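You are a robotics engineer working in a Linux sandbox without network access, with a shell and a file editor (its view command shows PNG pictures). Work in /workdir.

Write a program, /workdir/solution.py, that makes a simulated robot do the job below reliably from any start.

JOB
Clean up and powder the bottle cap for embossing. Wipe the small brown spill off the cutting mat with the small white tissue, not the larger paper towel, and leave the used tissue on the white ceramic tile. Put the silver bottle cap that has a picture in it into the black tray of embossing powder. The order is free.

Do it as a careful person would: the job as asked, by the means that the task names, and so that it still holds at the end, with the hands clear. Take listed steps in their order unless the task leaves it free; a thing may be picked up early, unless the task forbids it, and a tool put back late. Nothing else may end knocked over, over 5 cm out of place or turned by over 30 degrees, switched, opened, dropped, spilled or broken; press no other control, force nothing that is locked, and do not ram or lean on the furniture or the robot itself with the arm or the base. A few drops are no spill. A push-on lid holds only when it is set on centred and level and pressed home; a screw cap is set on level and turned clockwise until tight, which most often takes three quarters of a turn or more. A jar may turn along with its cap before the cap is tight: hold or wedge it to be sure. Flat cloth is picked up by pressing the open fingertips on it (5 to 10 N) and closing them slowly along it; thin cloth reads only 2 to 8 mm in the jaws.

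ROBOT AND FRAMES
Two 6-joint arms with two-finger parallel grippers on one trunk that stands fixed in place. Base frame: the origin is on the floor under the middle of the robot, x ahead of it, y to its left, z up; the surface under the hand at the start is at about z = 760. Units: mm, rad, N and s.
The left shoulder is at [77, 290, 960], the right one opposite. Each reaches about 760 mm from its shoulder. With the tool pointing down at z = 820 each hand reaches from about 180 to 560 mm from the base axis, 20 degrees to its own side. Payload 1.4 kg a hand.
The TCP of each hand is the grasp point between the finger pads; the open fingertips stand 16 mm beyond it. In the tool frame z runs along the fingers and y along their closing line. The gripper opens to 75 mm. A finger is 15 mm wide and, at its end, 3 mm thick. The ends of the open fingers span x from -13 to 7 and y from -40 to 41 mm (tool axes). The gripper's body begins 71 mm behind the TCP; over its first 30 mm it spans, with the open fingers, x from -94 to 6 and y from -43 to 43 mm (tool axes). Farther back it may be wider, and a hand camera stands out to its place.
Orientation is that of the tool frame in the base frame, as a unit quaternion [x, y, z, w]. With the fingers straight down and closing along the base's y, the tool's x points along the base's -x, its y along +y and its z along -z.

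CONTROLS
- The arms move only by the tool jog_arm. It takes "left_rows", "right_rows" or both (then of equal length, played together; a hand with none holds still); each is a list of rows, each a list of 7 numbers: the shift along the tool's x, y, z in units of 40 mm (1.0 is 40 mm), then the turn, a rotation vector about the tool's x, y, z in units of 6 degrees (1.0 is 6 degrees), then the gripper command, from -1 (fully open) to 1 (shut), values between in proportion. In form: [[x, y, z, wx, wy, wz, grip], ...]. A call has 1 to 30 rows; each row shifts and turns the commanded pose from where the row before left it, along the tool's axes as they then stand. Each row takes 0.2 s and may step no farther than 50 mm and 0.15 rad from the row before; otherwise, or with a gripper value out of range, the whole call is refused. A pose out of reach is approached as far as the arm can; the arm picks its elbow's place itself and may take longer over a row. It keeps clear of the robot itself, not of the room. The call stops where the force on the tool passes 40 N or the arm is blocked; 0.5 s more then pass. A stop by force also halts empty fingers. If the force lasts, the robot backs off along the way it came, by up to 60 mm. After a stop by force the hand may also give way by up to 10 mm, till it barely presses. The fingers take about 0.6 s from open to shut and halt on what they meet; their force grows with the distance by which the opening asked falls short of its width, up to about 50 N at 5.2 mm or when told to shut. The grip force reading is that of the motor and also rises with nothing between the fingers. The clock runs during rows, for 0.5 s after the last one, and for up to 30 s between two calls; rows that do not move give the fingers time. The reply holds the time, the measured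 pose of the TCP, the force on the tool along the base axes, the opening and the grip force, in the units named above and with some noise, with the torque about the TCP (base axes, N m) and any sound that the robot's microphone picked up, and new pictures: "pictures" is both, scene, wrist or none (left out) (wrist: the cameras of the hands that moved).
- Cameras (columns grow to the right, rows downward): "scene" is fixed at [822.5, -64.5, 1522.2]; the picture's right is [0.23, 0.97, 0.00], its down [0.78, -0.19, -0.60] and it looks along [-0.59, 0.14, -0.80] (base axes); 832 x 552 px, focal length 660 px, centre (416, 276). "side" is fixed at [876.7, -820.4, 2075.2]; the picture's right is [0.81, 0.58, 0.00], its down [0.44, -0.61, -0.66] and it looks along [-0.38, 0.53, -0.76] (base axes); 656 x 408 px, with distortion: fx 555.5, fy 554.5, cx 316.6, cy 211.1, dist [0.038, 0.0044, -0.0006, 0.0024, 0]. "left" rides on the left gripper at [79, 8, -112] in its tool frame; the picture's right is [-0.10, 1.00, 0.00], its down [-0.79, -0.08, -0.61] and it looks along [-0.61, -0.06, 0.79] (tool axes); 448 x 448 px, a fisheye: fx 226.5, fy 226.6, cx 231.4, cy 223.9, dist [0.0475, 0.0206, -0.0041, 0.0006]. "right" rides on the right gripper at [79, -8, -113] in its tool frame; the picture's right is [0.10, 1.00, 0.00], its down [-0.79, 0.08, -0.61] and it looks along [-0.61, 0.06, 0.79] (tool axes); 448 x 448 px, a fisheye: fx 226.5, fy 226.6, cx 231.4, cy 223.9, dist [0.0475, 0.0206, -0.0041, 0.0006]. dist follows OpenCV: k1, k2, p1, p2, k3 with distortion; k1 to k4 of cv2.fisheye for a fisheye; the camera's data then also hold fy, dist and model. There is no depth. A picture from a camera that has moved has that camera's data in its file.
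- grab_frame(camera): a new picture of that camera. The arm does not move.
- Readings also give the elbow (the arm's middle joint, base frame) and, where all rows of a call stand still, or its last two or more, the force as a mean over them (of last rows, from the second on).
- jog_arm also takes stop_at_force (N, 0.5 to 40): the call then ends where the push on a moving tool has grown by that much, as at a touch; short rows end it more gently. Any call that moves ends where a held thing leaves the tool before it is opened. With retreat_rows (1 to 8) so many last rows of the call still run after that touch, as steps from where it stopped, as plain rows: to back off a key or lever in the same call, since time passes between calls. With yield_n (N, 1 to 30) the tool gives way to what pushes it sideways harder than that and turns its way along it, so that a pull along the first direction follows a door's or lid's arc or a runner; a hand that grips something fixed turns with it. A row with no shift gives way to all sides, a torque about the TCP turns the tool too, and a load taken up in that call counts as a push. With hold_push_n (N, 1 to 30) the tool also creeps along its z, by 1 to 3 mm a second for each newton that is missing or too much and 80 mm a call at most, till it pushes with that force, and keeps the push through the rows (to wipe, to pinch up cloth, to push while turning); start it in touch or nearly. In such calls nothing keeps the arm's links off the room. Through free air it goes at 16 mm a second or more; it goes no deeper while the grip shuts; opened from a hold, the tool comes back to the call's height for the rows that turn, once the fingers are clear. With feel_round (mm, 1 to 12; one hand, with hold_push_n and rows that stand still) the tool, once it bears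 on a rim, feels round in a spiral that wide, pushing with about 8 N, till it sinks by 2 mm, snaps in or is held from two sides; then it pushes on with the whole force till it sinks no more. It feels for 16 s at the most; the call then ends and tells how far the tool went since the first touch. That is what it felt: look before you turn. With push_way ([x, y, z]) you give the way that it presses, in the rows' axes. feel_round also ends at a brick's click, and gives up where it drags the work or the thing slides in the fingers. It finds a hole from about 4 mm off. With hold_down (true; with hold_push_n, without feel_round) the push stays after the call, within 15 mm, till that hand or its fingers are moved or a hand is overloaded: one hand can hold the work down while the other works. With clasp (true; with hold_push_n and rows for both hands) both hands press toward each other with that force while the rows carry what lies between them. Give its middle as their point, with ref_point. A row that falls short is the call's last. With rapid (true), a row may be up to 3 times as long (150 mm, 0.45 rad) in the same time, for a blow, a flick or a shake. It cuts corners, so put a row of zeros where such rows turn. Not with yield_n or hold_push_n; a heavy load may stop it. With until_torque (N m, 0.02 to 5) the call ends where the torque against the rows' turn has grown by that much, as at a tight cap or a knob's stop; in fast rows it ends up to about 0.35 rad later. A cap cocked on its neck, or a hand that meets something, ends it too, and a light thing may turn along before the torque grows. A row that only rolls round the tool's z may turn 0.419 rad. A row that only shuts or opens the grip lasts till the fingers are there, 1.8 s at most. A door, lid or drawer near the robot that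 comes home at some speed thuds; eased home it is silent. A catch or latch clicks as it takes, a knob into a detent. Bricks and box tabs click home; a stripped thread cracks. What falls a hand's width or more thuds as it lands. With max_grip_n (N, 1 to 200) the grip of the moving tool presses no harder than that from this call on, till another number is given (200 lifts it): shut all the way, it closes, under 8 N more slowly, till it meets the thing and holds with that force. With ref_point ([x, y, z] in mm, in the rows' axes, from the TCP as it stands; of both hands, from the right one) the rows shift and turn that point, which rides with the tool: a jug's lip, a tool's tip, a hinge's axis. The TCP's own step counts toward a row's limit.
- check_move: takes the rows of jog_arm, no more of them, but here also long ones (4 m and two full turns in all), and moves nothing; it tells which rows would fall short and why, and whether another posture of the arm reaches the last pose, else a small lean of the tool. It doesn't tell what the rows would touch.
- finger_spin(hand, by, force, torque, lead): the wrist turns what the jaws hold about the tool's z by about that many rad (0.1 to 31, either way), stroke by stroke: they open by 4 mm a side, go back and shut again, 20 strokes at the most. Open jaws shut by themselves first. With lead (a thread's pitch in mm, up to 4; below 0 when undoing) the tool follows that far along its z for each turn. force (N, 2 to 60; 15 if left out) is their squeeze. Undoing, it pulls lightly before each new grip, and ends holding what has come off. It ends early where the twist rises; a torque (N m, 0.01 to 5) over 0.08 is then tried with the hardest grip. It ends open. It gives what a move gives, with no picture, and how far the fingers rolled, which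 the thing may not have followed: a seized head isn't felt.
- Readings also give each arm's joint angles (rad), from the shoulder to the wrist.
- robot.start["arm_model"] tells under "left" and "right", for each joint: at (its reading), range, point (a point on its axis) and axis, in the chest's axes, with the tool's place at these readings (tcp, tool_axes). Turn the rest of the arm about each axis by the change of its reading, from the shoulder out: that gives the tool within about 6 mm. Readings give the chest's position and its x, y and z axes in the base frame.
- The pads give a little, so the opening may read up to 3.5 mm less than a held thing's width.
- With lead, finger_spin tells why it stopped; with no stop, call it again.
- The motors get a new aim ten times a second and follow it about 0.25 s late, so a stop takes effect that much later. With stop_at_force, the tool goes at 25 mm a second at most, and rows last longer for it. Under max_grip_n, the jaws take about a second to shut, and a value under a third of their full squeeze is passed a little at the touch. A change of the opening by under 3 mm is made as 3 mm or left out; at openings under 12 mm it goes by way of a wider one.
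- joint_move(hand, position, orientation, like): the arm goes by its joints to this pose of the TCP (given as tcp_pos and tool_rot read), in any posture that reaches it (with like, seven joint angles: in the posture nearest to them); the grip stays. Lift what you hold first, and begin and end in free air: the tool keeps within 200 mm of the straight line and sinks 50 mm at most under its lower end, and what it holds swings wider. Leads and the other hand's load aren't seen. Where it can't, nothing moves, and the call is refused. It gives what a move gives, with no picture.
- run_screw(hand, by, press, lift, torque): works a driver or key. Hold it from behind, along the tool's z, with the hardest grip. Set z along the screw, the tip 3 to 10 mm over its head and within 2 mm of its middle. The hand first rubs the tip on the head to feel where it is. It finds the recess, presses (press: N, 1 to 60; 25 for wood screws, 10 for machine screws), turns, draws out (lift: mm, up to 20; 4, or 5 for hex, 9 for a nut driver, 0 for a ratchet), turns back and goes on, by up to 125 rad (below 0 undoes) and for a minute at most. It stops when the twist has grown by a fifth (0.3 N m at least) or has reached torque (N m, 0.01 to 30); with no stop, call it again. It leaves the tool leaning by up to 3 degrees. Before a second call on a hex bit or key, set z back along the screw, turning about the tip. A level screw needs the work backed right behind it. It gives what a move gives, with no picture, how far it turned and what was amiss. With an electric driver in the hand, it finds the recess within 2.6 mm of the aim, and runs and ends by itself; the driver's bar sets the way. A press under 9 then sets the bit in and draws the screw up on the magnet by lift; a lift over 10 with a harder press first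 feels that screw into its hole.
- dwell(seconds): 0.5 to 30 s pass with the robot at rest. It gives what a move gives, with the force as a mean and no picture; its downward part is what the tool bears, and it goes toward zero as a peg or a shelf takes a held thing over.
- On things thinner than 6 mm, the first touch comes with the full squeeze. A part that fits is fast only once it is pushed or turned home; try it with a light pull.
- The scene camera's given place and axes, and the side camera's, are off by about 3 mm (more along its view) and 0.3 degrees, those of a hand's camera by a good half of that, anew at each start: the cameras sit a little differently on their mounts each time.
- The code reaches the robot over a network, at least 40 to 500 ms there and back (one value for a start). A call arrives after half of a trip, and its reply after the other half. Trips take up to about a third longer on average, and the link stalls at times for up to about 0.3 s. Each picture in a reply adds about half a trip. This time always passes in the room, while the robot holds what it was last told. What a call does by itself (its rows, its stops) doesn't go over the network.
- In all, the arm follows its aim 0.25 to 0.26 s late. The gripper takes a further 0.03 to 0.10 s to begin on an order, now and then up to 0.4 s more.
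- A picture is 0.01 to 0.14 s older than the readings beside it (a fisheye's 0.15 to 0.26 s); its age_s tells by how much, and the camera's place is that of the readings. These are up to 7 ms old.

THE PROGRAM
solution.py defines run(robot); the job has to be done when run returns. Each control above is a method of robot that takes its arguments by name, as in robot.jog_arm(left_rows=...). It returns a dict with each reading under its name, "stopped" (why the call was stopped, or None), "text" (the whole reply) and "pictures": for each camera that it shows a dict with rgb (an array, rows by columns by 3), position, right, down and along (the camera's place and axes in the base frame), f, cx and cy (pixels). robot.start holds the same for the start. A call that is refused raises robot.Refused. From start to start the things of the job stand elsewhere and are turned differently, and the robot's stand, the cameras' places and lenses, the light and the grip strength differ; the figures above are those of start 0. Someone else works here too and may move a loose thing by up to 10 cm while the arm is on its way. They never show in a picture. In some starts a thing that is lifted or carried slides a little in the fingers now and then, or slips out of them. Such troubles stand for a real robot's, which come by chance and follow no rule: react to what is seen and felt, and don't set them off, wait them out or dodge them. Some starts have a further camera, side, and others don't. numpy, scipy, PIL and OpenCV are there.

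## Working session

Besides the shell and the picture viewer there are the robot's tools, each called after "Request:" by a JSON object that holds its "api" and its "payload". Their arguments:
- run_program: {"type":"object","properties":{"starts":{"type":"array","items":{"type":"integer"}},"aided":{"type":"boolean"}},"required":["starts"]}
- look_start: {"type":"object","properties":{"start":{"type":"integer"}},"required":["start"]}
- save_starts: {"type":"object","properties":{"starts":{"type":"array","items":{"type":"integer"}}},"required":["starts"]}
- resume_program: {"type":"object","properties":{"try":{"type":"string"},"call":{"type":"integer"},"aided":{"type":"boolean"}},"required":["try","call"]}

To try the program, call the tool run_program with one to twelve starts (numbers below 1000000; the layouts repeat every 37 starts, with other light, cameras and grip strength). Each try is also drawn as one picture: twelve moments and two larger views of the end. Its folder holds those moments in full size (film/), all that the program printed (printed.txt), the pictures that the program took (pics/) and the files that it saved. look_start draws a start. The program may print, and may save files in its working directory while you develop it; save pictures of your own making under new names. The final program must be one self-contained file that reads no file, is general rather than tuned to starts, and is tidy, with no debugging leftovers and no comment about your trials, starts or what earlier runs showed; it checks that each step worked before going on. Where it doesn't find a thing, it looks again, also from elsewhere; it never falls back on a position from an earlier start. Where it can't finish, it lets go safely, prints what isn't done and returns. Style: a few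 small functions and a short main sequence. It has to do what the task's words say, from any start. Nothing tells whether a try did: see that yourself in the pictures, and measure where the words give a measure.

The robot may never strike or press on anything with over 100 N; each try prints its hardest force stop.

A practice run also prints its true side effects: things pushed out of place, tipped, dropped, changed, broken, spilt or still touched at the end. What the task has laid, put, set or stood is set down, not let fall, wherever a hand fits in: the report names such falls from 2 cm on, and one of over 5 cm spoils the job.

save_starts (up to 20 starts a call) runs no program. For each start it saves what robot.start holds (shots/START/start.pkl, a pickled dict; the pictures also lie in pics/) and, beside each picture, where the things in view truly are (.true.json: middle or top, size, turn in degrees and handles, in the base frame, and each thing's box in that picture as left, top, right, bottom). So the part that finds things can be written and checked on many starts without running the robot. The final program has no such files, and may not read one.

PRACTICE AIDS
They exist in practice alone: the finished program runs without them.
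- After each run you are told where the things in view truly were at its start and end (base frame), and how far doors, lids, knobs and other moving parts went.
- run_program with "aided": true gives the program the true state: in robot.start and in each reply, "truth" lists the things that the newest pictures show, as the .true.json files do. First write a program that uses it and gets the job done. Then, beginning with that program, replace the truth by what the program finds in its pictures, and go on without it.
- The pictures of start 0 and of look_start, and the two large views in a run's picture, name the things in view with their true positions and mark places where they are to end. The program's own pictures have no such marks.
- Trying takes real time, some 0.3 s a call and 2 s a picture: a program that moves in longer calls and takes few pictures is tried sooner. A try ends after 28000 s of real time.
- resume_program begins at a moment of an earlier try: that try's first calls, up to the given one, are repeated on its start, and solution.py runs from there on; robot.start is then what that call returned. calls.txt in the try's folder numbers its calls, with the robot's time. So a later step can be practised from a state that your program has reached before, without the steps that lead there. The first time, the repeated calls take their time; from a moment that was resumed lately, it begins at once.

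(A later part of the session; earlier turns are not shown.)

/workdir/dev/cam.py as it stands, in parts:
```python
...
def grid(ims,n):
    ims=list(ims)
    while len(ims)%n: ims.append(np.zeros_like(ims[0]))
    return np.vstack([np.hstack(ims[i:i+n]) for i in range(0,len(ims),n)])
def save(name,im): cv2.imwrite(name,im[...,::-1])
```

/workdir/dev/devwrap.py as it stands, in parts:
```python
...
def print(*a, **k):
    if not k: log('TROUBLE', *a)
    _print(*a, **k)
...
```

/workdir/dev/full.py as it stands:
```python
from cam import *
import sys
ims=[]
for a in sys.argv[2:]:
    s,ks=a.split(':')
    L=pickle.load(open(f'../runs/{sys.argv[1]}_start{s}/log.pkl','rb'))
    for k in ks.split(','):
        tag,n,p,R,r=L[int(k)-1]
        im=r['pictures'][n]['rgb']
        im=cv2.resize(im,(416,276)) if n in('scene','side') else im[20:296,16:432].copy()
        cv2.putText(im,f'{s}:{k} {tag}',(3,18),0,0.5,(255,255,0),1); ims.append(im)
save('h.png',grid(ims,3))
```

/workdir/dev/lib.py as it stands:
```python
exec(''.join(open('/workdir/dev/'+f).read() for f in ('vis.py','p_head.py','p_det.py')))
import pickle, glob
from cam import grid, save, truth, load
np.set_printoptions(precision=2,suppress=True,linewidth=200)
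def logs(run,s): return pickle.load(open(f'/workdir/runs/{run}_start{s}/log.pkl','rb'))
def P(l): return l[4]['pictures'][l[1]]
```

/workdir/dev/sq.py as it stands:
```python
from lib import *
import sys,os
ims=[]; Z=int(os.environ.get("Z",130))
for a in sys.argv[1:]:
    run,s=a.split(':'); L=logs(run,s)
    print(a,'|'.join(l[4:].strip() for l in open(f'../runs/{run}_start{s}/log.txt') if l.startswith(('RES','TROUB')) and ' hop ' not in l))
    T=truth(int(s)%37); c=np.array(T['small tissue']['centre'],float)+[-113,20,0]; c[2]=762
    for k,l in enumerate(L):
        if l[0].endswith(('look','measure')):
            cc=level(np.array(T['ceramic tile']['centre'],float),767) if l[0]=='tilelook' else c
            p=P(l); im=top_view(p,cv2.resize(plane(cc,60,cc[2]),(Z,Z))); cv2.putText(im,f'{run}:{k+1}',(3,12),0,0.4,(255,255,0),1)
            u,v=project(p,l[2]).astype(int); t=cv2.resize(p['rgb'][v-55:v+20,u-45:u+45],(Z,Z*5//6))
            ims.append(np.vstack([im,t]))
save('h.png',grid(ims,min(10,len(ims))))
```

View /workdir/dev/h.png

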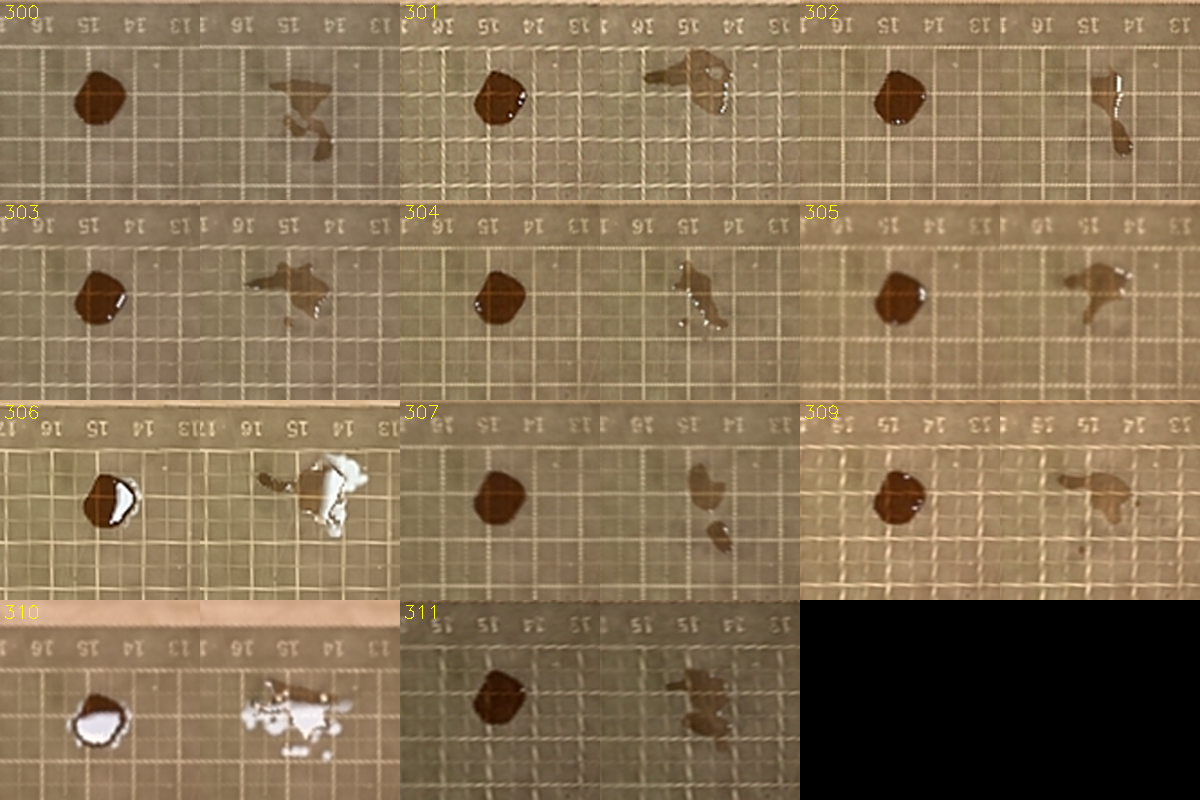

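```bash
cd /workdir/dev; ls -lt --time-style=+%H:%M x*.py vol.py sp.py wv*.py wad.py sq.py | awk '{print $6,$7,$5}' | tr '\n' ';'; echo; for f in x14.py x15.py x16.py x17.py x18.py x19.py x20.py x21.py vol.py; do echo "=== $f"; cat $f | cut -c1-170 | head -60; done
```

```text
06:13 xd.py 339;04:37 wv2.py 799;04:24 x21.py 1562;04:22 wv3.py 756;04:08 x20.py 1206;03:56 x19.py 1138;03:51 wv.py 688;03:35 xw.py 788;03:18 x18.py 492;02:25 xb.py 3808;02:09 x17.py 370;01:52 sq.py 850;01:30 x16.py 604;01:21 x15.py 322;00:30 x14b.py 567;23:51 sp.py 734;22:40 vol.py 602;22:02 x14.py 283;21:37 x13.py 1225;20:46 x12.py 588;20:02 x11.py 2476;19:39 x10.py 734;19:16 xa.py 499;19:16 wad.py 927;19:05 x9.py 749;18:11 x8.py 1186;17:32 x7b.py 2064;17:32 x7.py 2070;17:07 x6b.py 2154;17:07 x6.py 2120;16:00 x5.py 2158;15:43 x4.py 1955;15:22 x3.py 577;12:42 x2.py 5163;12:33 xlib.py 1785;
=== x14.py
@finish
def run(robot):
    b = Lab(robot, '046', START); b.look('start')
    for name, d in (('-s', -b.side), ('+s', b.side), ('+o', b.out), ('-o', -b.out)):
        for r in (RADII):
            b.dab(b.at + r * d, 3, 6); b.look(f'{name}{r}')
    b.dab(b.at, 3, 20); b.look('mid')
=== x15.py
@finish
def run(robot):
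    b = Lab(robot, '046', 2); h = b.hand; h.held = None
    h.jog(gap=0, rows=2, rest=4, max_grip_n=3); log('RES grip', h.read('finger_gap'), h.read('gripper_force'))
    for z, t in ((6, 6), (6, 6), (5, 10), (4, 10), (3, 10)):
        b.dab(b.at, z, t); b.look(f'z{z} F{h.read("gripper_force")}')
=== x16.py
def tile_trip(b, tile):
    h = b.hand; h.travel(tile, 60); f = h.frame_for(tile)
    for d in (-10, 10):
        b.dab(tile + d * f[:, 1], 3, 3, f)
    h.travel(tile + 30 * np.cross(f[:, 1], UP), 85); p = h.look(False); LOG[-1] = ('tilelook',) + LOG[-1][1:]
@finish
def run(robot):
    b = Lab(robot, '046', 2); h = b.hand; h.held = None
    tile = find_tile(h.chart, MIDDLE, ANYWHERE).at
    b.look('start')
    for i in range(3):
        tile_trip(b, tile)
        h.travel(b.c, 60)
        b.dab(b.at, 3, 5); b.look(f'trip{i}')
        b.dab(b.at + (-1) ** i * 10 * b.side, 3, 5); b.look(f'side{i}')
=== x17.py
@finish
def run(robot):
    b = Lab(robot, '046', 2); h = b.hand; h.held = None
    h.jog(gap=0, rows=2, rest=2, max_grip_n=200)
    for z, step in ((5, 10), (4, 10), (4, 25), (3.5, 25)):
        rub(b, [0 * X] + [x * X + s * 42 * Y for x, s in zip((0, 5, 10, 15, 20, 25, 15, 10, 5, 0), (1, -1) * 5)], z, step); b.look('zig')
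    robot.dwell(seconds=30); b.look('wait')
=== x18.py
@finish
def run(robot):
    b = Lab(robot, '046', 2); h = b.hand; h.held = None; b.look('start')
    for rep in range(6):
        o = b.at - b.c; d, e = ((Y, X), (X, Y), (Y, X))[rep % 3]; r = 40 if d is Y else 25
        down(b, o - r * d, 5); zs = []
        for x, s in zip((0, -5, 5, 0), (1, -1) * 2):
            h.jog(b.c + o + x * e + s * r * d + 3 * UP - h.tip, b.frame, step=14); zs.append(h.tip[2] - MAT_Z)
        h.jog(30 * UP, step=15); b.look('z%.0f..%.0f' % (min(zs), max(zs)))
=== x19.py
TAB = {(791.1, -196.7): 10, (798.8, -413.6): 16, (586.3, -343.2): 24, (632.1, -440.4): 40, (468.0, -583.5): 10, (100.1, 590.4): 16, (526.3, 574.0): 24, (826.1, 212.1): 40

@finish
def run(robot):
    p = robot.start['pictures']['scene']['position']; v = TAB[min(TAB, key=lambda k: np.hypot(k[0] - p[0], k[1] - p[1]))]
    log('RES opening', v)
    hands = [Hand(robot, name) for name in ("left", "right")]
    spill, tissue, tile, cap, tray = things(); tissue.opening = v
    make_chart(hands); locate(hands, spill)
    hand = pick(hands, tissue, spill.at)
    _, at = measure(hand, spill); frame = hand.frame_for(at)
    for z, t in ((8, 6), (6, 10)):
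        hand.go(at + 30 * UP, frame); hand.look(); hand.go(at + (z + 10) * UP, frame, 4); hand.go(at + z * UP, frame, 2)
        robot.dwell(seconds=t); measure(hand, spill)
    hand.go(at + 30 * UP, frame); hand.go(at + 16 * UP, frame, 4); hand.go(at + 6 * UP, frame, 2)
    for x, s in zip((0, 8, 16, 8), (1, -1) * 5): hand.jog(at + [x, s * 42, 4] - hand.tip, frame, step=10)
    measure(hand, spill)
=== x20.py
@finish
def run(robot):
    speed, stay = variant(robot)
    hands = [Hand(robot, name) for name in ("left", "right")]
    spill, tissue, tile, cap, tray = things(); tissue.opening = 26; tissue.depth = 9
    make_chart(hands); locate(hands, spill); c = level(spill.at, MAT_Z)
    locate(hands, tissue); hand = hands[1]; measure(hand, spill)
    approach(hand, tissue, 0); frame = hand.frame
    def drag(q, speed):
        p = level(hand.tip, MAT_Z); n = int(np.ceil(apart(p, q) / 20)); zs = []
        for i in range(1, n + 1):
            hand.jog(level(p + (q - p) * i / n - hand.tip, -4), step=speed * 0.2); zs.append(hand.tip[2] - MAT_Z)
        log('RES z%.0f..%.0f' % (min(zs), max(zs)), (hand.tip - c).round()[:2])
    def down(p):
        for h, w in ((30, 8), (16, 6), (6, 3)): hand.go(p + h * UP, frame, w)
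        hand.press(9)
    drag(c - 62 * Y + 5 * X, 25); hand.look(False)
    for sign in (1, -1, 1):
        if stay:
            drag(c + 5 * X, speed); hand.jog(25 * UP); robot.dwell(seconds=stay); hand.look(False); down(c + 5 * X)
        drag(c + sign * 68 * Y + 5 * X, speed); p = level(hand.tip, MAT_Z)
        hand.jog(25 * UP); measure(hand, spill); down(p)
    hand.jog(30 * UP)
=== x21.py
@finish
def run(robot):
    v = variant(robot)
    hands = [Hand(robot, name) for name in ("left", "right")]
    spill, tissue, tile, cap, tray = things()
    make_chart(hands); locate(hands, spill)
    hand = pick(hands, tissue, spill.at)
    _, c = measure(hand, spill); frame = hand.frame_for(c); side = frame[:, 1]; out = np.cross(side, UP)
    def dab(p, t, z=3):
        if hand.tip[2] < MAT_Z + 12:
            hand.jog(19 * UP, step=12); hand.go(p + 19 * UP, frame, 8, step=20)
        else:
            hand.go(p + 30 * UP, frame, 5); hand.look(); hand.go(p + 13 * UP, frame, 3)
        hand.go(p + z * UP, frame, 3)
        if t: robot.dwell(seconds=t)
    def check():
        hand.jog(30 * UP, step=15); return measure(hand, spill)[1]
    if v == 1:
        dab(c - 24 * side, 4); dab(c + 22 * side, 3); at = check()
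        dab(at, 8); at = check(); dab(at - 18 * out, 8); at = check()
    if v == 2:
        dab(c - 30 * side - 16 * out, 6); dab(c + 30 * side - 16 * out, 6); dab(c - 26 * side + 14 * out, 5); dab(c + 26 * side + 14 * out, 5); at = check()
        dab(at - 15 * side, 6); at = check(); dab(at + 15 * side, 6); at = check()
    if v == 3:
        at = c
        for sign in (1, -1, 1):
            dab(at - sign * 45 * side - 4 * out, 0, 4)
            for s in (-22, 0, 22, 45): hand.jog(at + sign * s * side - 4 * out + 4 * UP - hand.tip, frame, step=1.5)
            at = check()
    dab(at, 0, 5)
    for x, s in zip((0, 8, 16, 8), (1, -1) * 5): hand.jog(at + [x, s * 42, 4] - hand.tip, frame, step=10)
    check(); hand.park()
=== vol.py
from lib import *
src=open('xb.py').read(); exec(src[:src.index('class Lab')])
import sys,re
for pat in sys.argv[1:]:
  for d in sorted(glob.glob(f'../runs/{pat}_start*')):
    run,s=d[8:].split('_start')
    try: L=logs(run,s)
    except Exception: continue
    c=np.array(truth(int(s)%37)['small tissue']['centre'],float)+[-113,20,0]; c[2]=762
    row=[]
    for k,l in enumerate(L):
        if l[0].endswith(('measure','check','look')) or (run=='007' and k+1 in(9,12,15,18)):
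            try: row.append('%d/%d'%volume(P(l),c)[:2])
            except Exception as e: pass
    print(run,s,*row[-8:])
```

```bash
cd /workdir/dev; cat xb.py | cut -c1-200; cat xw.py; ls ../runs | awk -F_ '{print $1}' | uniq -c | awk '{printf "%s:%s ",$2,$1}'; echo; timeout 500 python3 vol.py '0[0-6][0-9]' 2>&1 | awk 'NF>3' | tail -150 | cut -c1-120
```

```text
def volume(p, c):
    pts = plane(c, 70); v = cv2.GaussianBlur(top_view(p, pts).astype(np.float32), (0, 0), 0.8)
    lv = np.log(v + 1); b = lv[..., 0] - lv[..., 2]
    ok = (pts[..., 0] > c[0] - 30) & (pts[..., 0] < c[0] + 45) & (v.min(-1) > 0); b -= np.median(b[ok])
    m = cv2.morphologyEx(((b > 0.13) & ok & (lv[..., 0] < np.median(lv[ok][:, 0]) + 0.1)).astype(np.uint8), cv2.MORPH_OPEN, disc(1)) > 0
    h = b * m
    g = cv2.GaussianBlur(h, (0, 0), 7)
    return int(m.sum()), int(h.sum()), pts[np.unravel_index(g.argmax(), g.shape)]
class Lab:
    def __init__(s, robot, run=None, start=None, k=-1):
        s.robot = robot; s.hands = [Hand(robot, n) for n in ('left', 'right')]; s.hand = h = s.hands[1]
        s.spill, s.tissue, s.tile, s.cap, s.tray = things()
        if run:
            L = pickle.load(open(f'/workdir/runs/{run}_start{start}/log.pkl', 'rb')); h.chart = s.hands[0].chart = P0(L[0]); s.hands[0].parked = True
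            if 'right_tcp_pos' not in robot.start: h.reading = robot.dwell(seconds=0.5)
            h.gap = 1.0; h.look(); h.held = s.tissue
            s.spill.at = find_spill(h.chart, MIDDLE, ANYWHERE).at
        else:
            make_chart(s.hands); locate(s.hands, s.spill)
        s.c = s.at = s.spill.at; s.frame = h.frame_for(s.c); s.side = s.frame[:, 1]; s.out = np.cross(s.side, UP)
    def look(s, tag=''):
        h = s.hand; h.travel(s.c + 30 * s.out, 85); a, v, s.at = volume(h.look(), s.c)
        log('RES', tag, f'#{len(LOG)} A{a} V{v}', (s.at - s.c)[:2].round().astype(int)); return s.at
    def dab(s, p, z=3, t=5, frame=None):
        h = s.hand; frame = s.frame if frame is None else frame
        h.go(p + 35 * UP, frame, 5); h.go(p + (z + 10) * UP, frame, 3); h.go(p + z * UP, frame, 3)
        if t: s.robot.dwell(seconds=t)
        h.jog(30 * UP, step=15)
def P0(l): return l[4]['pictures'][l[1]]
def hop(b, p, z=3, t=3, up=16):
    h = b.hand
    if h.tip[2] < MAT_Z + 12: h.jog(up * UP + (p + z * UP - h.tip) * [0, 0, 1], step=12); h.go(p + (z + up) * UP, b.frame, 8, step=20)
    else: h.go(p + 30 * UP, b.frame, 5); h.go(p + (z + 10) * UP, b.frame, 3)
    h.go(p + z * UP, b.frame, 4)
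    if t: b.robot.dwell(seconds=t)
    log('RES hop t=%.0f' % h.reading['time'], (h.tip - b.c).round().astype(int))
def sweep(b, p, q, z, speed, press=0):
    h = b.hand
    h.go(p + 30 * UP, b.frame, 5); h.go(p + (z + 10) * UP, b.frame, 3); h.go(p + z * UP, b.frame, 2.5)
    if press: h.press(press)
    n = int(np.ceil(apart(p, q) / (speed * 0.2) / 14)); t0 = h.reading['time']
    for i in range(1, n + 1):
        d = p + (q - p) * i / n + z * UP - h.tip
        if press: d[2] = 0
        h.jog(d, b.frame, rows=12)
    log('RES sweep %.0fs' % (h.reading['time'] - t0), (h.tip - b.c).round().astype(int))
    h.jog(30 * UP, step=15)
X, Y = np.eye(3)[:2]
def rub(b, pts, z, step):
    h = b.hand; p = b.c + pts[0]
    h.go(p + 30 * UP, b.frame, 5); h.go(p + (z + 10) * UP, b.frame, 3); h.go(p + z * UP, b.frame, 2.5); zs = []
    for q in pts[1:]:
        h.jog(b.c + q + z * UP - h.tip, b.frame, step=step); zs.append(h.tip[2] - MAT_Z)
    log('RES rub t=%.0f z %.1f..%.1f' % (h.reading['time'], min(zs), max(zs))); h.jog(30 * UP, step=15)
def down(b, p, z):
    h = b.hand; p = b.c + p
    h.go(p + 30 * UP, b.frame, 5); h.go(p + (z + 10) * UP, b.frame, 3); h.go(p + z * UP, b.frame, 2)
def slide(b, q, z, speed=25, seg=22):
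    h = b.hand; p = level(h.tip, MAT_Z); q = b.c + q; n = int(np.ceil(apart(p, q) / seg)); zs = []
    for i in range(1, n + 1):
        d = p + (q - p) * i / n + z * UP - h.tip; d[2] *= 0.6
        h.jog(d, b.frame, step=speed * 0.2); zs.append(h.tip[2] - MAT_Z)
    return zs
def peek(b, tag=''):
    h = b.hand; a, v, b.at = volume(h.look(False), b.c); LOG[-1] = ('peeklook',) + LOG[-1][1:]
    log('RES', f'{tag} V{v}')

def wipe(hand, spill):
    brown, at = measure(hand, spill)
    spill.brown = np.maximum(spill.brown, brown)
    kind = int(hand.chart['position'][0] * 100) % 2; log('RES kind', kind)
    for rep in range(3 - kind):
        frame = hand.frame_for(at)
        hand.go(at + 30 * UP, frame); hand.look()
        hand.go(at + 16 * UP, frame, 4); hand.go(at + 6 * UP, frame, 2)
        if not rep: hand.robot.dwell(seconds=4)
        zs = []
        for x, s in zip(((0, 8, 16, 8), (0, 5, 10, 15, 20, 25, 15, 10))[kind], (1, -1) * 5):
            hand.jog(at + [x, s * 42, 4] - hand.tip, frame, step=10); zs.append(hand.tip[2] - MAT_Z)
        log('RES z%.0f..%.0f' % (min(zs), max(zs)))
        brown, _ = measure(hand, spill)
        spill.gone = np.all(brown < [0.45, 0.36] * spill.brown)
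003:1 004:2 005:1 006:1 007:4 008:4 009:4 010:4 011:4 012:2 013:1 014:2 015:3 016:3 017:3 018:1 019:2 020:2 021:1 022:1 023:1 024:1 025:2 026:12 027:2 028:12 029:1 030:1 031:1 032:1 033:1 034:1 035:1 036:1 037:1 038:1 039:1 040:1 041:1 042:4 043:1 044:1 045:8 046:2 047:1 048:1 049:1 050:1 051:1 052:1 053:1 054:1 055:12 056:1 057:1 058:1 059:1 060:1 061:1 062:1 063:1 064:1 065:10 066:12 067:3 068:12 069:12 070:6 071:1 072:12 073:6 074:12 
007 18 477/161 642/197 633/201 648/193
007 2 623/202 674/186 717/201 762/207
007 3 523/158 650/180 614/176 652/183
007 35 607/192 622/195 685/206 683/206
008 18 719/362 415/143
008 3 639/297 556/155 799/193
008 35 766/251 532/120
009 18 473/149 611/176 750/208 666/192 774/206 816/208
009 2 475/146 603/175
009 3 473/214 572/177 558/173
009 35 376/127 453/146 642/203 668/188
010 18 642/595 639/587
010 2 668/649 670/630
010 3 526/181 538/178
011 18 588/181 683/204
011 3 536/189 529/190 516/184 568/187
011 35 528/160 443/149
012 2 675/201 601/174
013 3 664/713 557/159 619/174
014 3 494/182 439/177
017 14 657/662 451/169
017 25 667/731 659/198
017 30 644/615 772/215
020 19 656/729 572/196 501/184 498/184 503/186 500/185
020 3 662/774 444/150
026 1 678/765 686/203
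026 10 671/673 527/183
026 11 655/701 773/216
026 12 672/714 684/204
026 13 664/695 414/135
026 16 671/672 676/194
026 17 669/681 412/167
026 4 665/673 705/205
026 6 662/719 349/111
026 7 666/736 599/209
026 8 678/714 592/191
026 9 662/673 643/185
027 17 659/682 461/166 572/172 652/193 635/185 880/217 832/203
027 28 671/735 467/165 599/185 570/183 574/181 826/218 793/212
028 15 656/726 786/220
028 20 657/663 300/103
028 21 673/730 707/202
028 22 659/669 494/144
028 23 672/719 497/151
028 24 668/757 755/207
028 26 673/761 476/157
028 27 665/669 534/151
028 29 659/771 500/169
028 31 675/767 516/195
028 32 666/721 430/147
028 33 683/734 828/206
045 17 660/662 700/211
045 2 673/720 610/195
045 21 674/725 792/214
045 29 663/786 427/128
045 34 664/747 699/182
045 36 652/611 838/212
045 40 665/733 582/203
045 51 668/723 530/163
046 2 768/465 696/312 611/253 397/155 481/182 529/193 518/184 535/185
046 3 655/748 654/736 654/753 653/777 818/455 611/275 245/84
047 3 251/85 366/109 351/106 335/92 327/89 323/92
048 2 670/705 762/649 603/403 547/190 485/163
049 2 529/169 413/120 382/107
050 2 517/150 554/163 606/163 599/165 613/169 669/188 673/185 681/186
051 2 691/160 727/171
052 2 1098/726 728/307 535/196 583/169 526/183 575/187 575/190
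053 2 64/29 61/29
054 2 412/156 364/162 458/169
055 111 664/774 586/176
055 112 673/784 632/196
055 114 666/680 724/205
055 115 665/693 617/188
055 116 661/775 605/189
055 117 660/783 566/185
055 118 645/650 695/195
055 119 668/690 797/206
055 120 660/642 481/140
055 121 664/723 810/214
055 122 663/711 540/177
055 123 670/639 727/204
056 2 777/410 717/318 422/172 466/178 462/177
057 2 364/101 391/107 310/76 401/105 457/124 397/85 481/129 577/153
058 2 538/136 694/170 693/167 591/142
059 2 373/90 757/151 661/131 695/136 649/128
060 2 647/187 525/122 694/192 333/62 712/144 142/30 600/109 513/95
061 2 874/152 921/159 887/148 940/155 903/148
062 2 797/463 862/340 647/199 595/170 702/181 698/177 687/182 673/175
063 2 466/132 494/131 560/113
064 2 549/110 819/161 701/156 804/170 823/176 767/161 827/174
065 124 660/684 483/165 462/147 517/141
065 125 670/690 525/140 651/163 601/147
065 126 663/693 517/161 694/166
065 127 670/787 328/96 423/115 465/115
065 129 676/781 413/126 469/110 435/103
065 130 665/716 318/103 469/153 452/149
065 131 655/681 490/144 586/147
065 133 655/673 520/181 631/189 644/182
065 134 663/684 474/141 552/141 574/127
065 154 663/677 604/181 680/186 723/190
066 111 665/743 861/486 695/284 500/155
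066 112 672/777 754/796 666/314 612/194
066 125 671/690 638/320 584/225 478/124
066 126 665/678 844/471 523/184 460/118
066 127 675/751 769/296 573/199 559/156
066 130 666/753 538/241 388/155 524/131
066 131 654/675 717/373 460/189 448/119
066 133 658/665 931/708 1024/511 671/237
066 154 663/693 511/269 426/193 787/216
067 126 663/668 466/214 457/207 488/223
067 129 671/796 554/159 522/154 526/153
067 131 657/700 304/134 312/135 290/128
068 111 667/747 779/274 863/266 677/202 928/240
068 112 674/818 777/278 358/128 467/143 930/209
068 124 663/696 548/170 655/159 885/201 1101/231
068 125 672/696 763/272 468/145 468/145 872/194
068 126 669/671 756/311 622/194 569/183 854/219
068 127 668/734 671/202 420/134 428/125 523/127
068 129 680/798 337/87 639/130 679/117 698/134
068 130 668/734 732/249 588/188 514/163 648/196
068 131 655/674 507/149 452/133 509/147 694/168
068 133 661/688 756/302 464/169 448/128 710/173
068 134 663/660 377/147 323/84 677/156 851/181
068 154 661/693 701/236 651/220 597/182 798/201
069 200 663/700 667/151
069 201 653/718 341/84
069 202 669/697 621/164
069 203 664/682 600/173
069 204 654/721 512/149
069 205 660/646 554/129
069 206 662/739 593/149
069 207 665/799 556/151
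069 208 684/824 726/206
069 209 671/730 366/94
069 210 670/713 608/187
069 211 672/759 512/176
```

```bash
cd /workdir/runs; for r in 047_start3 053_start2 052_start2 057_start2 060_start2; do echo "=== $r"; awk '/^@finish/{p=1} p' $r/solution.py | tail -22 | cut -c1-190; grep RES $r/log.txt | cut -c1-80 | tr '\n' '|'; echo; done
```

```text
=== 047_start3
@finish
def run(robot):
    b = Lab(robot, '046', 3); b.look('start')
    for name, d in (('-s', -b.side), ('+s', b.side), ('+o', b.out), ('-o', -b.out)):
        for r in ((20,)):
            b.dab(b.at + r * d, 3, 6); b.look(f'{name}{r}')
    b.dab(b.at, 3, 20); b.look('mid')
RES start #2 A261 V160 [6 6]|RES -s20 #3 A372 V188 [  6 -10]|RES +s20 #4 A351 V181 [ 5 -8]|RES +o20 #5 A323 V152 [  6 -14]|RES -o20 #6 A335 V149 [  5 -14]|RES mid #7 A321 V163 [  7 -15]|
=== 053_start2
@finish
def run(robot):
    b = Lab(robot, '046', 2); h = b.hand; h.held = None; h.gap = 24; F = h.frame; Y = np.array([0, 1., 0])
    for _ in range(3):
        d = (b.c - h.tip) * [1, 1, 0]; h.jog(d * min(1, 50 / np.linalg.norm(d)) - 6 * UP, step=5); h.look(False)
    h.jog(30 * UP); b.look('laid'); robot.dwell(seconds=30); b.look('soaked'); c = level(true(robot, h), 762); log('RES tissue', c - b.c)
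    for z in (30, 14, 6): h.go(c + z * UP, b.frame, 4)
    h.press(14)
    for _ in range(2): h.jog(-36 * Y - 6 * UP, step=3)
    h.jog(30 * UP); b.look('aside'); c = level(true(robot, h), 762); log('RES tissue', c - b.c)
    for z in (30, 14, 6): h.go(c + z * UP, b.frame, 4)
    h.press(18); h.jog(gap=1, rows=8, rest=3); h.jog(35 * UP); b.look('pinched')
RES laid #5 A76 V68 [-4 -1]|RES soaked #6 A68 V62 [-4 -2]|
=== 052_start2
@finish
def run(robot):
    b = Lab(robot, '046', 2)
    for z, t, d in ((9, 25, 0), (9, 15, 0), (8, 15, 10), (8, 15, -10), (7, 15, 0), (6, 15, 0), (5, 15, 0)):
        p = b.at + d * b.side; h = b.hand
        h.go(p + 30 * UP, b.frame, 5); h.go(p + (z + 8) * UP, b.frame, 3); h.go(p + z * UP, b.frame, 2, step=3); robot.dwell(seconds=t); zz = h.tip[2] - 762
        h.jog(30 * UP, step=5); b.look('z%.1f' % zz)
RES z9.8 #2 A1092 V1546 [5 7]|RES z8.2 #3 A733 V605 [6 6]|RES z8.1 #4 A535 V365 [7 6]|RES z6.2 #5 A577 V277 [8 5]|RES z7.5 #6 A522 V331 [13  9]|RES z3.8 #7 A577 V334 [16 10]|RES z4.6 #8 A578 V346 [19 11]|
=== 057_start2
@finish
def run(robot):
    b = Lab(robot, '046', 2); h = b.hand; h.held = None
    tile = find_tile(h.chart, MIDDLE, ANYWHERE).at
    b.look('start')
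    for i in range(3):
        tile_trip(b, tile)
        h.travel(b.c, 60)
        b.dab(b.at, 3, 5); b.look(f'trip{i}')
        b.dab(b.at + (-1) ** i * 10 * b.side, 3, 5); b.look(f'side{i}')
RES start #2 A383 V109 [-2  3]|RES trip0 #4 A360 V101 [-3  3]|RES side0 #5 A389 V107 [-3  4]|RES trip1 #7 A398 V104 [-4  2]|RES side1 #8 A458 V124 [-8 -2]|RES trip2 #10 A493 V130 [-7 -1]|RES side2 #11 A579 V152 [-7  2]|
=== 060_start2
@finish
def run(robot):
    b = Lab(robot, '046', 2); h = b.hand; h.held = None; S, O = b.side, b.out
    down(b, -45 * S, 5)
    for i, o in enumerate((0, 0, 10, 10, -10, -10, 0, 0)):
        zs = slide(b, (-1) ** i * 45 * S + o * O, 5); peek(b, 'z%.0f..%.0f' % (min(zs), max(zs)))
    h.jog(30 * UP, step=15); b.look('end')
RES z1..4 V146|RES z2..7 V182|RES z5..13 V132|RES z3..4 V190|RES z1..4 V61|RES z5..8 V137|RES z5..11 V30|RES z4..5 V110|RES end #10 A565 V105 [-20   3]|
```

```bash
cd /workdir/dev; python3 - <<'E'
from cam import *
ims=[]
for s in (300,302,305,307,309,311):
    d=f'../runs/074_start{s}/'
    fs=sorted(glob.glob(d+'pics/*_right.png'))
    print(s,[f[-13:-10] for f in fs])
d='../runs/074_start300/'
fs=sorted(glob.glob(d+'pics/*_right.png'))
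ims=[cv2.putText(cv2.imread(f)[60:360,74:374,::-1].copy(),f[-13:-10],(3,18),0,0.6,(255,255,0),1) for f in fs[2:14]]
save('h.png',grid(ims,4))
E
cat ../start0/pics/000_scene.json; ls ../start0/pics
```

```text
300 ['000', '009', '014', '022', '030', '040', '043', '056', '058', '076', '093', '096', '105', '108', '123', '131', '134', '150', '152']
302 ['000', '009', '014', '022', '030', '039', '041', '054', '056', '073', '087', '090', '100', '103', '119', '127', '130', '144']
305 ['000', '009', '014', '022', '030', '039', '041', '054', '056', '070', '086', '089', '098', '101', '116', '124', '127', '140', '143']
307 ['000', '009', '014', '022', '030', '039', '041', '053', '056', '072', '088', '091', '100', '113', '116']
309 ['000', '009', '014', '022', '030', '039', '041', '053', '055', '070', '085', '088', '097', '100', '115']
311 ['000', '009', '014', '022', '030', '040', '042', '055', '057', '077', '090', '093', '101', '104']
{"position": [822.5, -64.5, 1522.2], "right": [0.2337, 0.9723, 0.0], "down": [0.7752, -0.1864, -0.6036], "along": [-0.5869, 0.1411, -0.7973], "f": 659.9, "cx": 416.0, "cy": 276.0, "age_s": 0.112}000_left.json
000_left.png
000_right.json
000_right.png
000_scene.json
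000_scene.png
000_side.json
000_side.png
```

View /workdir/dev/h.png

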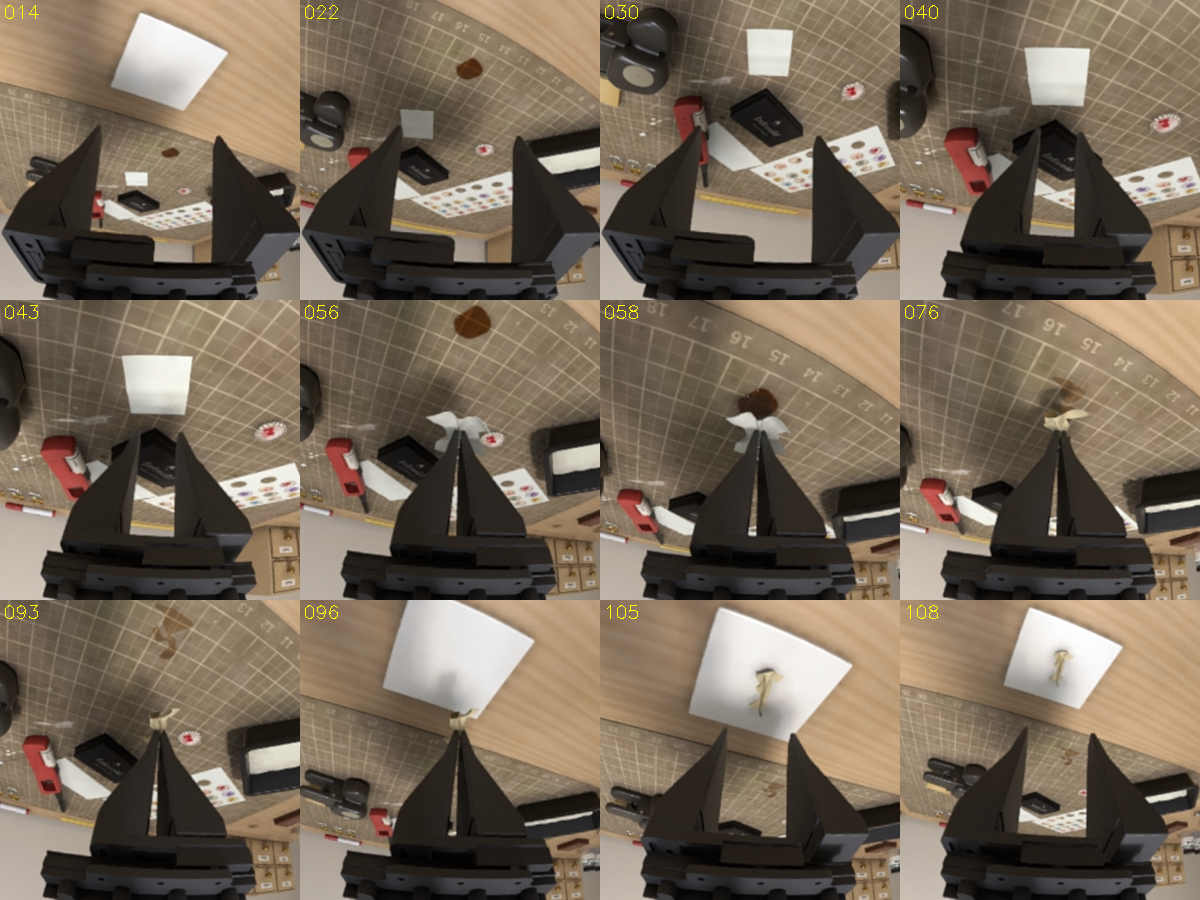

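View /workdir/start0/pics/000_side.png

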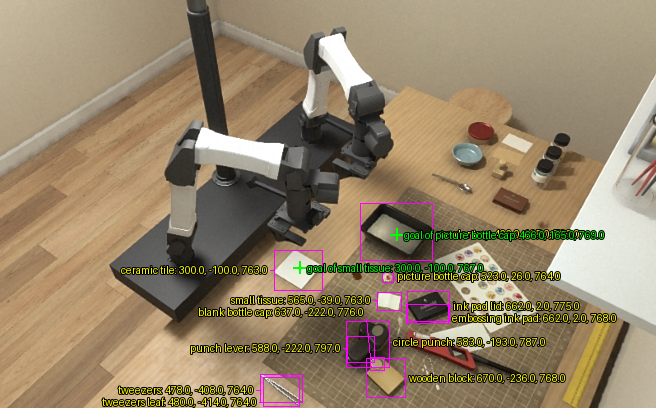

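```bash
cd /workdir/dev; cat sp.py | head -20; python3 - <<'E'
from cam import *
ims=[]
for s,ks in ((300,('056','093')),(305,('054','086')),(309,('053','085'))):
    d=f'../runs/074_start{s}/pics/'
    for k in ks:
        im=cv2.imread(d+k+'_right.png')[...,::-1]
        f=im.astype(float)+2; b=cv2.GaussianBlur(np.log(f[...,0]/f[...,2]),(0,0),3); b[:60]=0; b[130:]=0; b[:,:190]=0; b[:,290:]=0
        y,x=np.unravel_index(b.argmax(),b.shape)
        c=im[y-30:y+30,x-30:x+30]
        print(s,k,(x,y),'liq',np.median(im[y-3:y+4,x-3:x+4].reshape(-1,3),0),'mat',np.median(np.concatenate([c[:,:6],c[:,-6:]]).reshape(-1,3),0))
        ims.append(cv2.resize(c,(400,400),interpolation=cv2.INTER_CUBIC))
save('h.png',grid([ims[i] for i in (0,2,4,1,3,5)],3))
E
```

```text
from lib import *
import sys,os
ims=[]; Z=int(os.environ.get("Z",180))
for a in sys.argv[1:]:
    run,s=a.split(':'); L=logs(run,s)
    print(a,'|'.join(l[4:].strip() for l in open(f'../runs/{run}_start{s}/log.txt') if l.startswith(('RES','TROUB')) and ' hop ' not in l))
    c=np.array(truth(int(s)%37)['small tissue']['centre'],float)+[-113,20,0]; c[2]=762
    for k,l in enumerate(L):
        if l[0].endswith(('look','measure')):
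            p=P(l); im=top_view(p,cv2.resize(plane(c,65),(Z,Z))); cv2.putText(im,f'{s}:{k+1}',(3,12),0,0.4,(255,255,0),1)
            u,v=project(p,l[2]).astype(int); t=cv2.resize(p['rgb'][v-55:v+35,u-45:u+45],(Z,Z))
            ims.append(np.vstack([im,t]))
save('h.png',grid(ims,min(10,len(ims))))
300 056 (np.int64(243), np.int64(84)) liq [73. 39. 11.] mat [140. 123.  99.]
300 093 (np.int64(243), np.int64(112)) liq [108.  82.  55.] mat [142.  124.5 100. ]
305 054 (np.int64(237), np.int64(92)) liq [81. 40.  9.] mat [152. 125.  91.]
305 086 (np.int64(248), np.int64(80)) liq [121.  87.  51.] mat [165. 136.  98.]
309 053 (np.int64(234), np.int64(81)) liq [78. 40.  9.] mat [148. 125.  92.]
309 085 (np.int64(232), np.int64(60)) liq [94. 70. 38.] mat [135. 114.  83.]
```

View /workdir/dev/h.png

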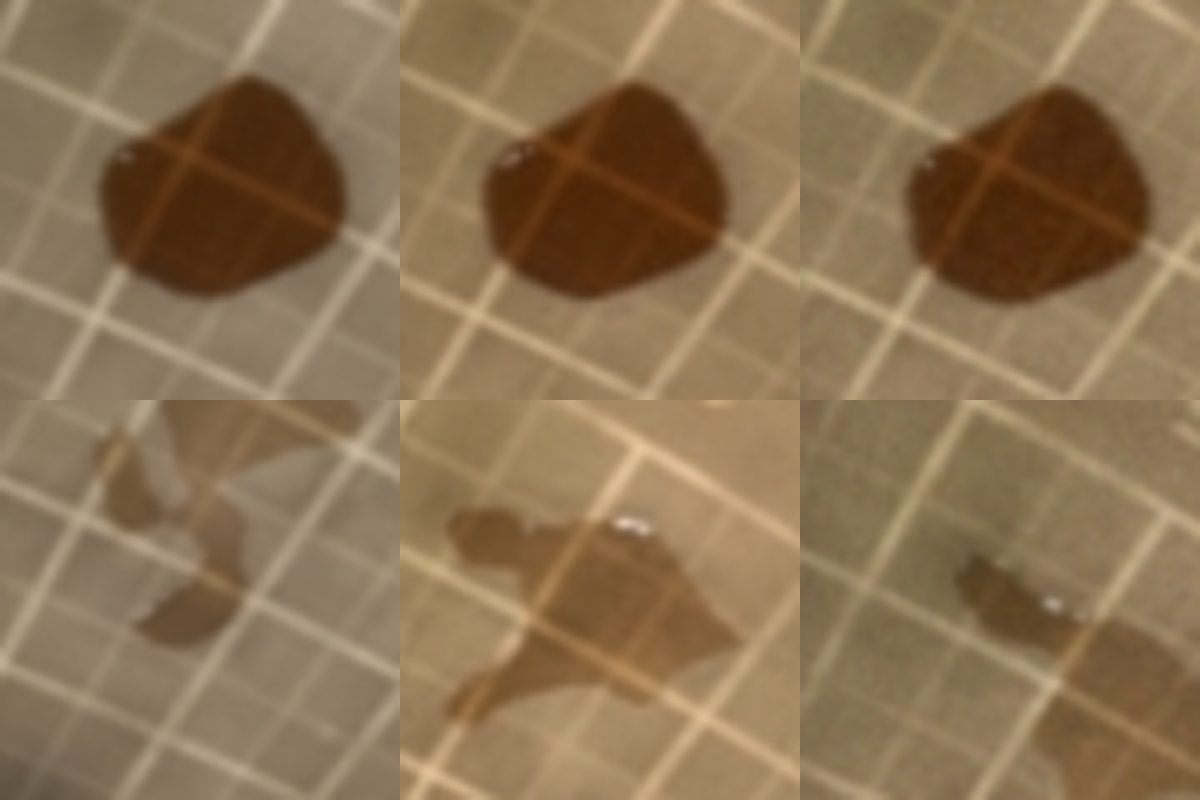

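```bash
cd /workdir/dev; python3 full.py 057 2:2,3,4,5,6,7,9,10,11
```

```text
(no output)
```

View /workdir/dev/h.png

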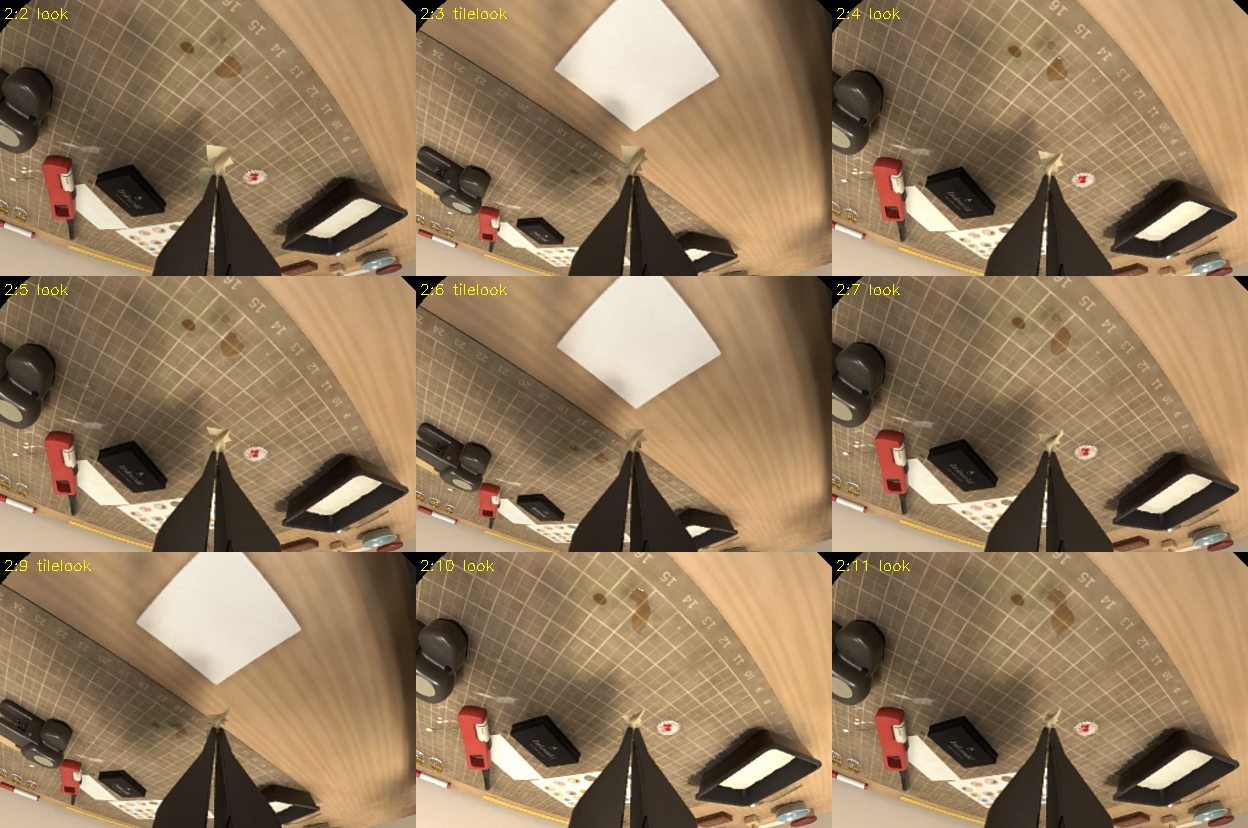

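```bash
cd /workdir/dev; cat > ends.py <<'E'
import sys,glob,cv2,numpy as np
from cam import grid,save
ims=[]
for d in sorted(glob.glob(f'../runs/{sys.argv[1]}_start*')):
    f=sorted(glob.glob(d+'/film/11_*.png'))[0]
    im=cv2.resize(cv2.imread(f)[...,::-1],(480,300),interpolation=cv2.INTER_AREA); cv2.putText(im,d.split('start')[1],(3,18),0,0.6,(255,255,0),2); ims.append(im)
save('h.png',grid(ims,3))
E
python3 ends.py 074; python3 - <<'E'
from cam import *
d='../runs/074_start308/pics/'
fs=sorted(glob.glob(d+'*_right.png'))
ims=[cv2.putText(cv2.imread(f)[20:320,74:374,::-1].copy(),f[-13:-10],(3,18),0,0.6,(255,255,0),1) for f in fs[2:14]]
save('h2.png',grid(ims,4))
E
```

```text
(no output)
```

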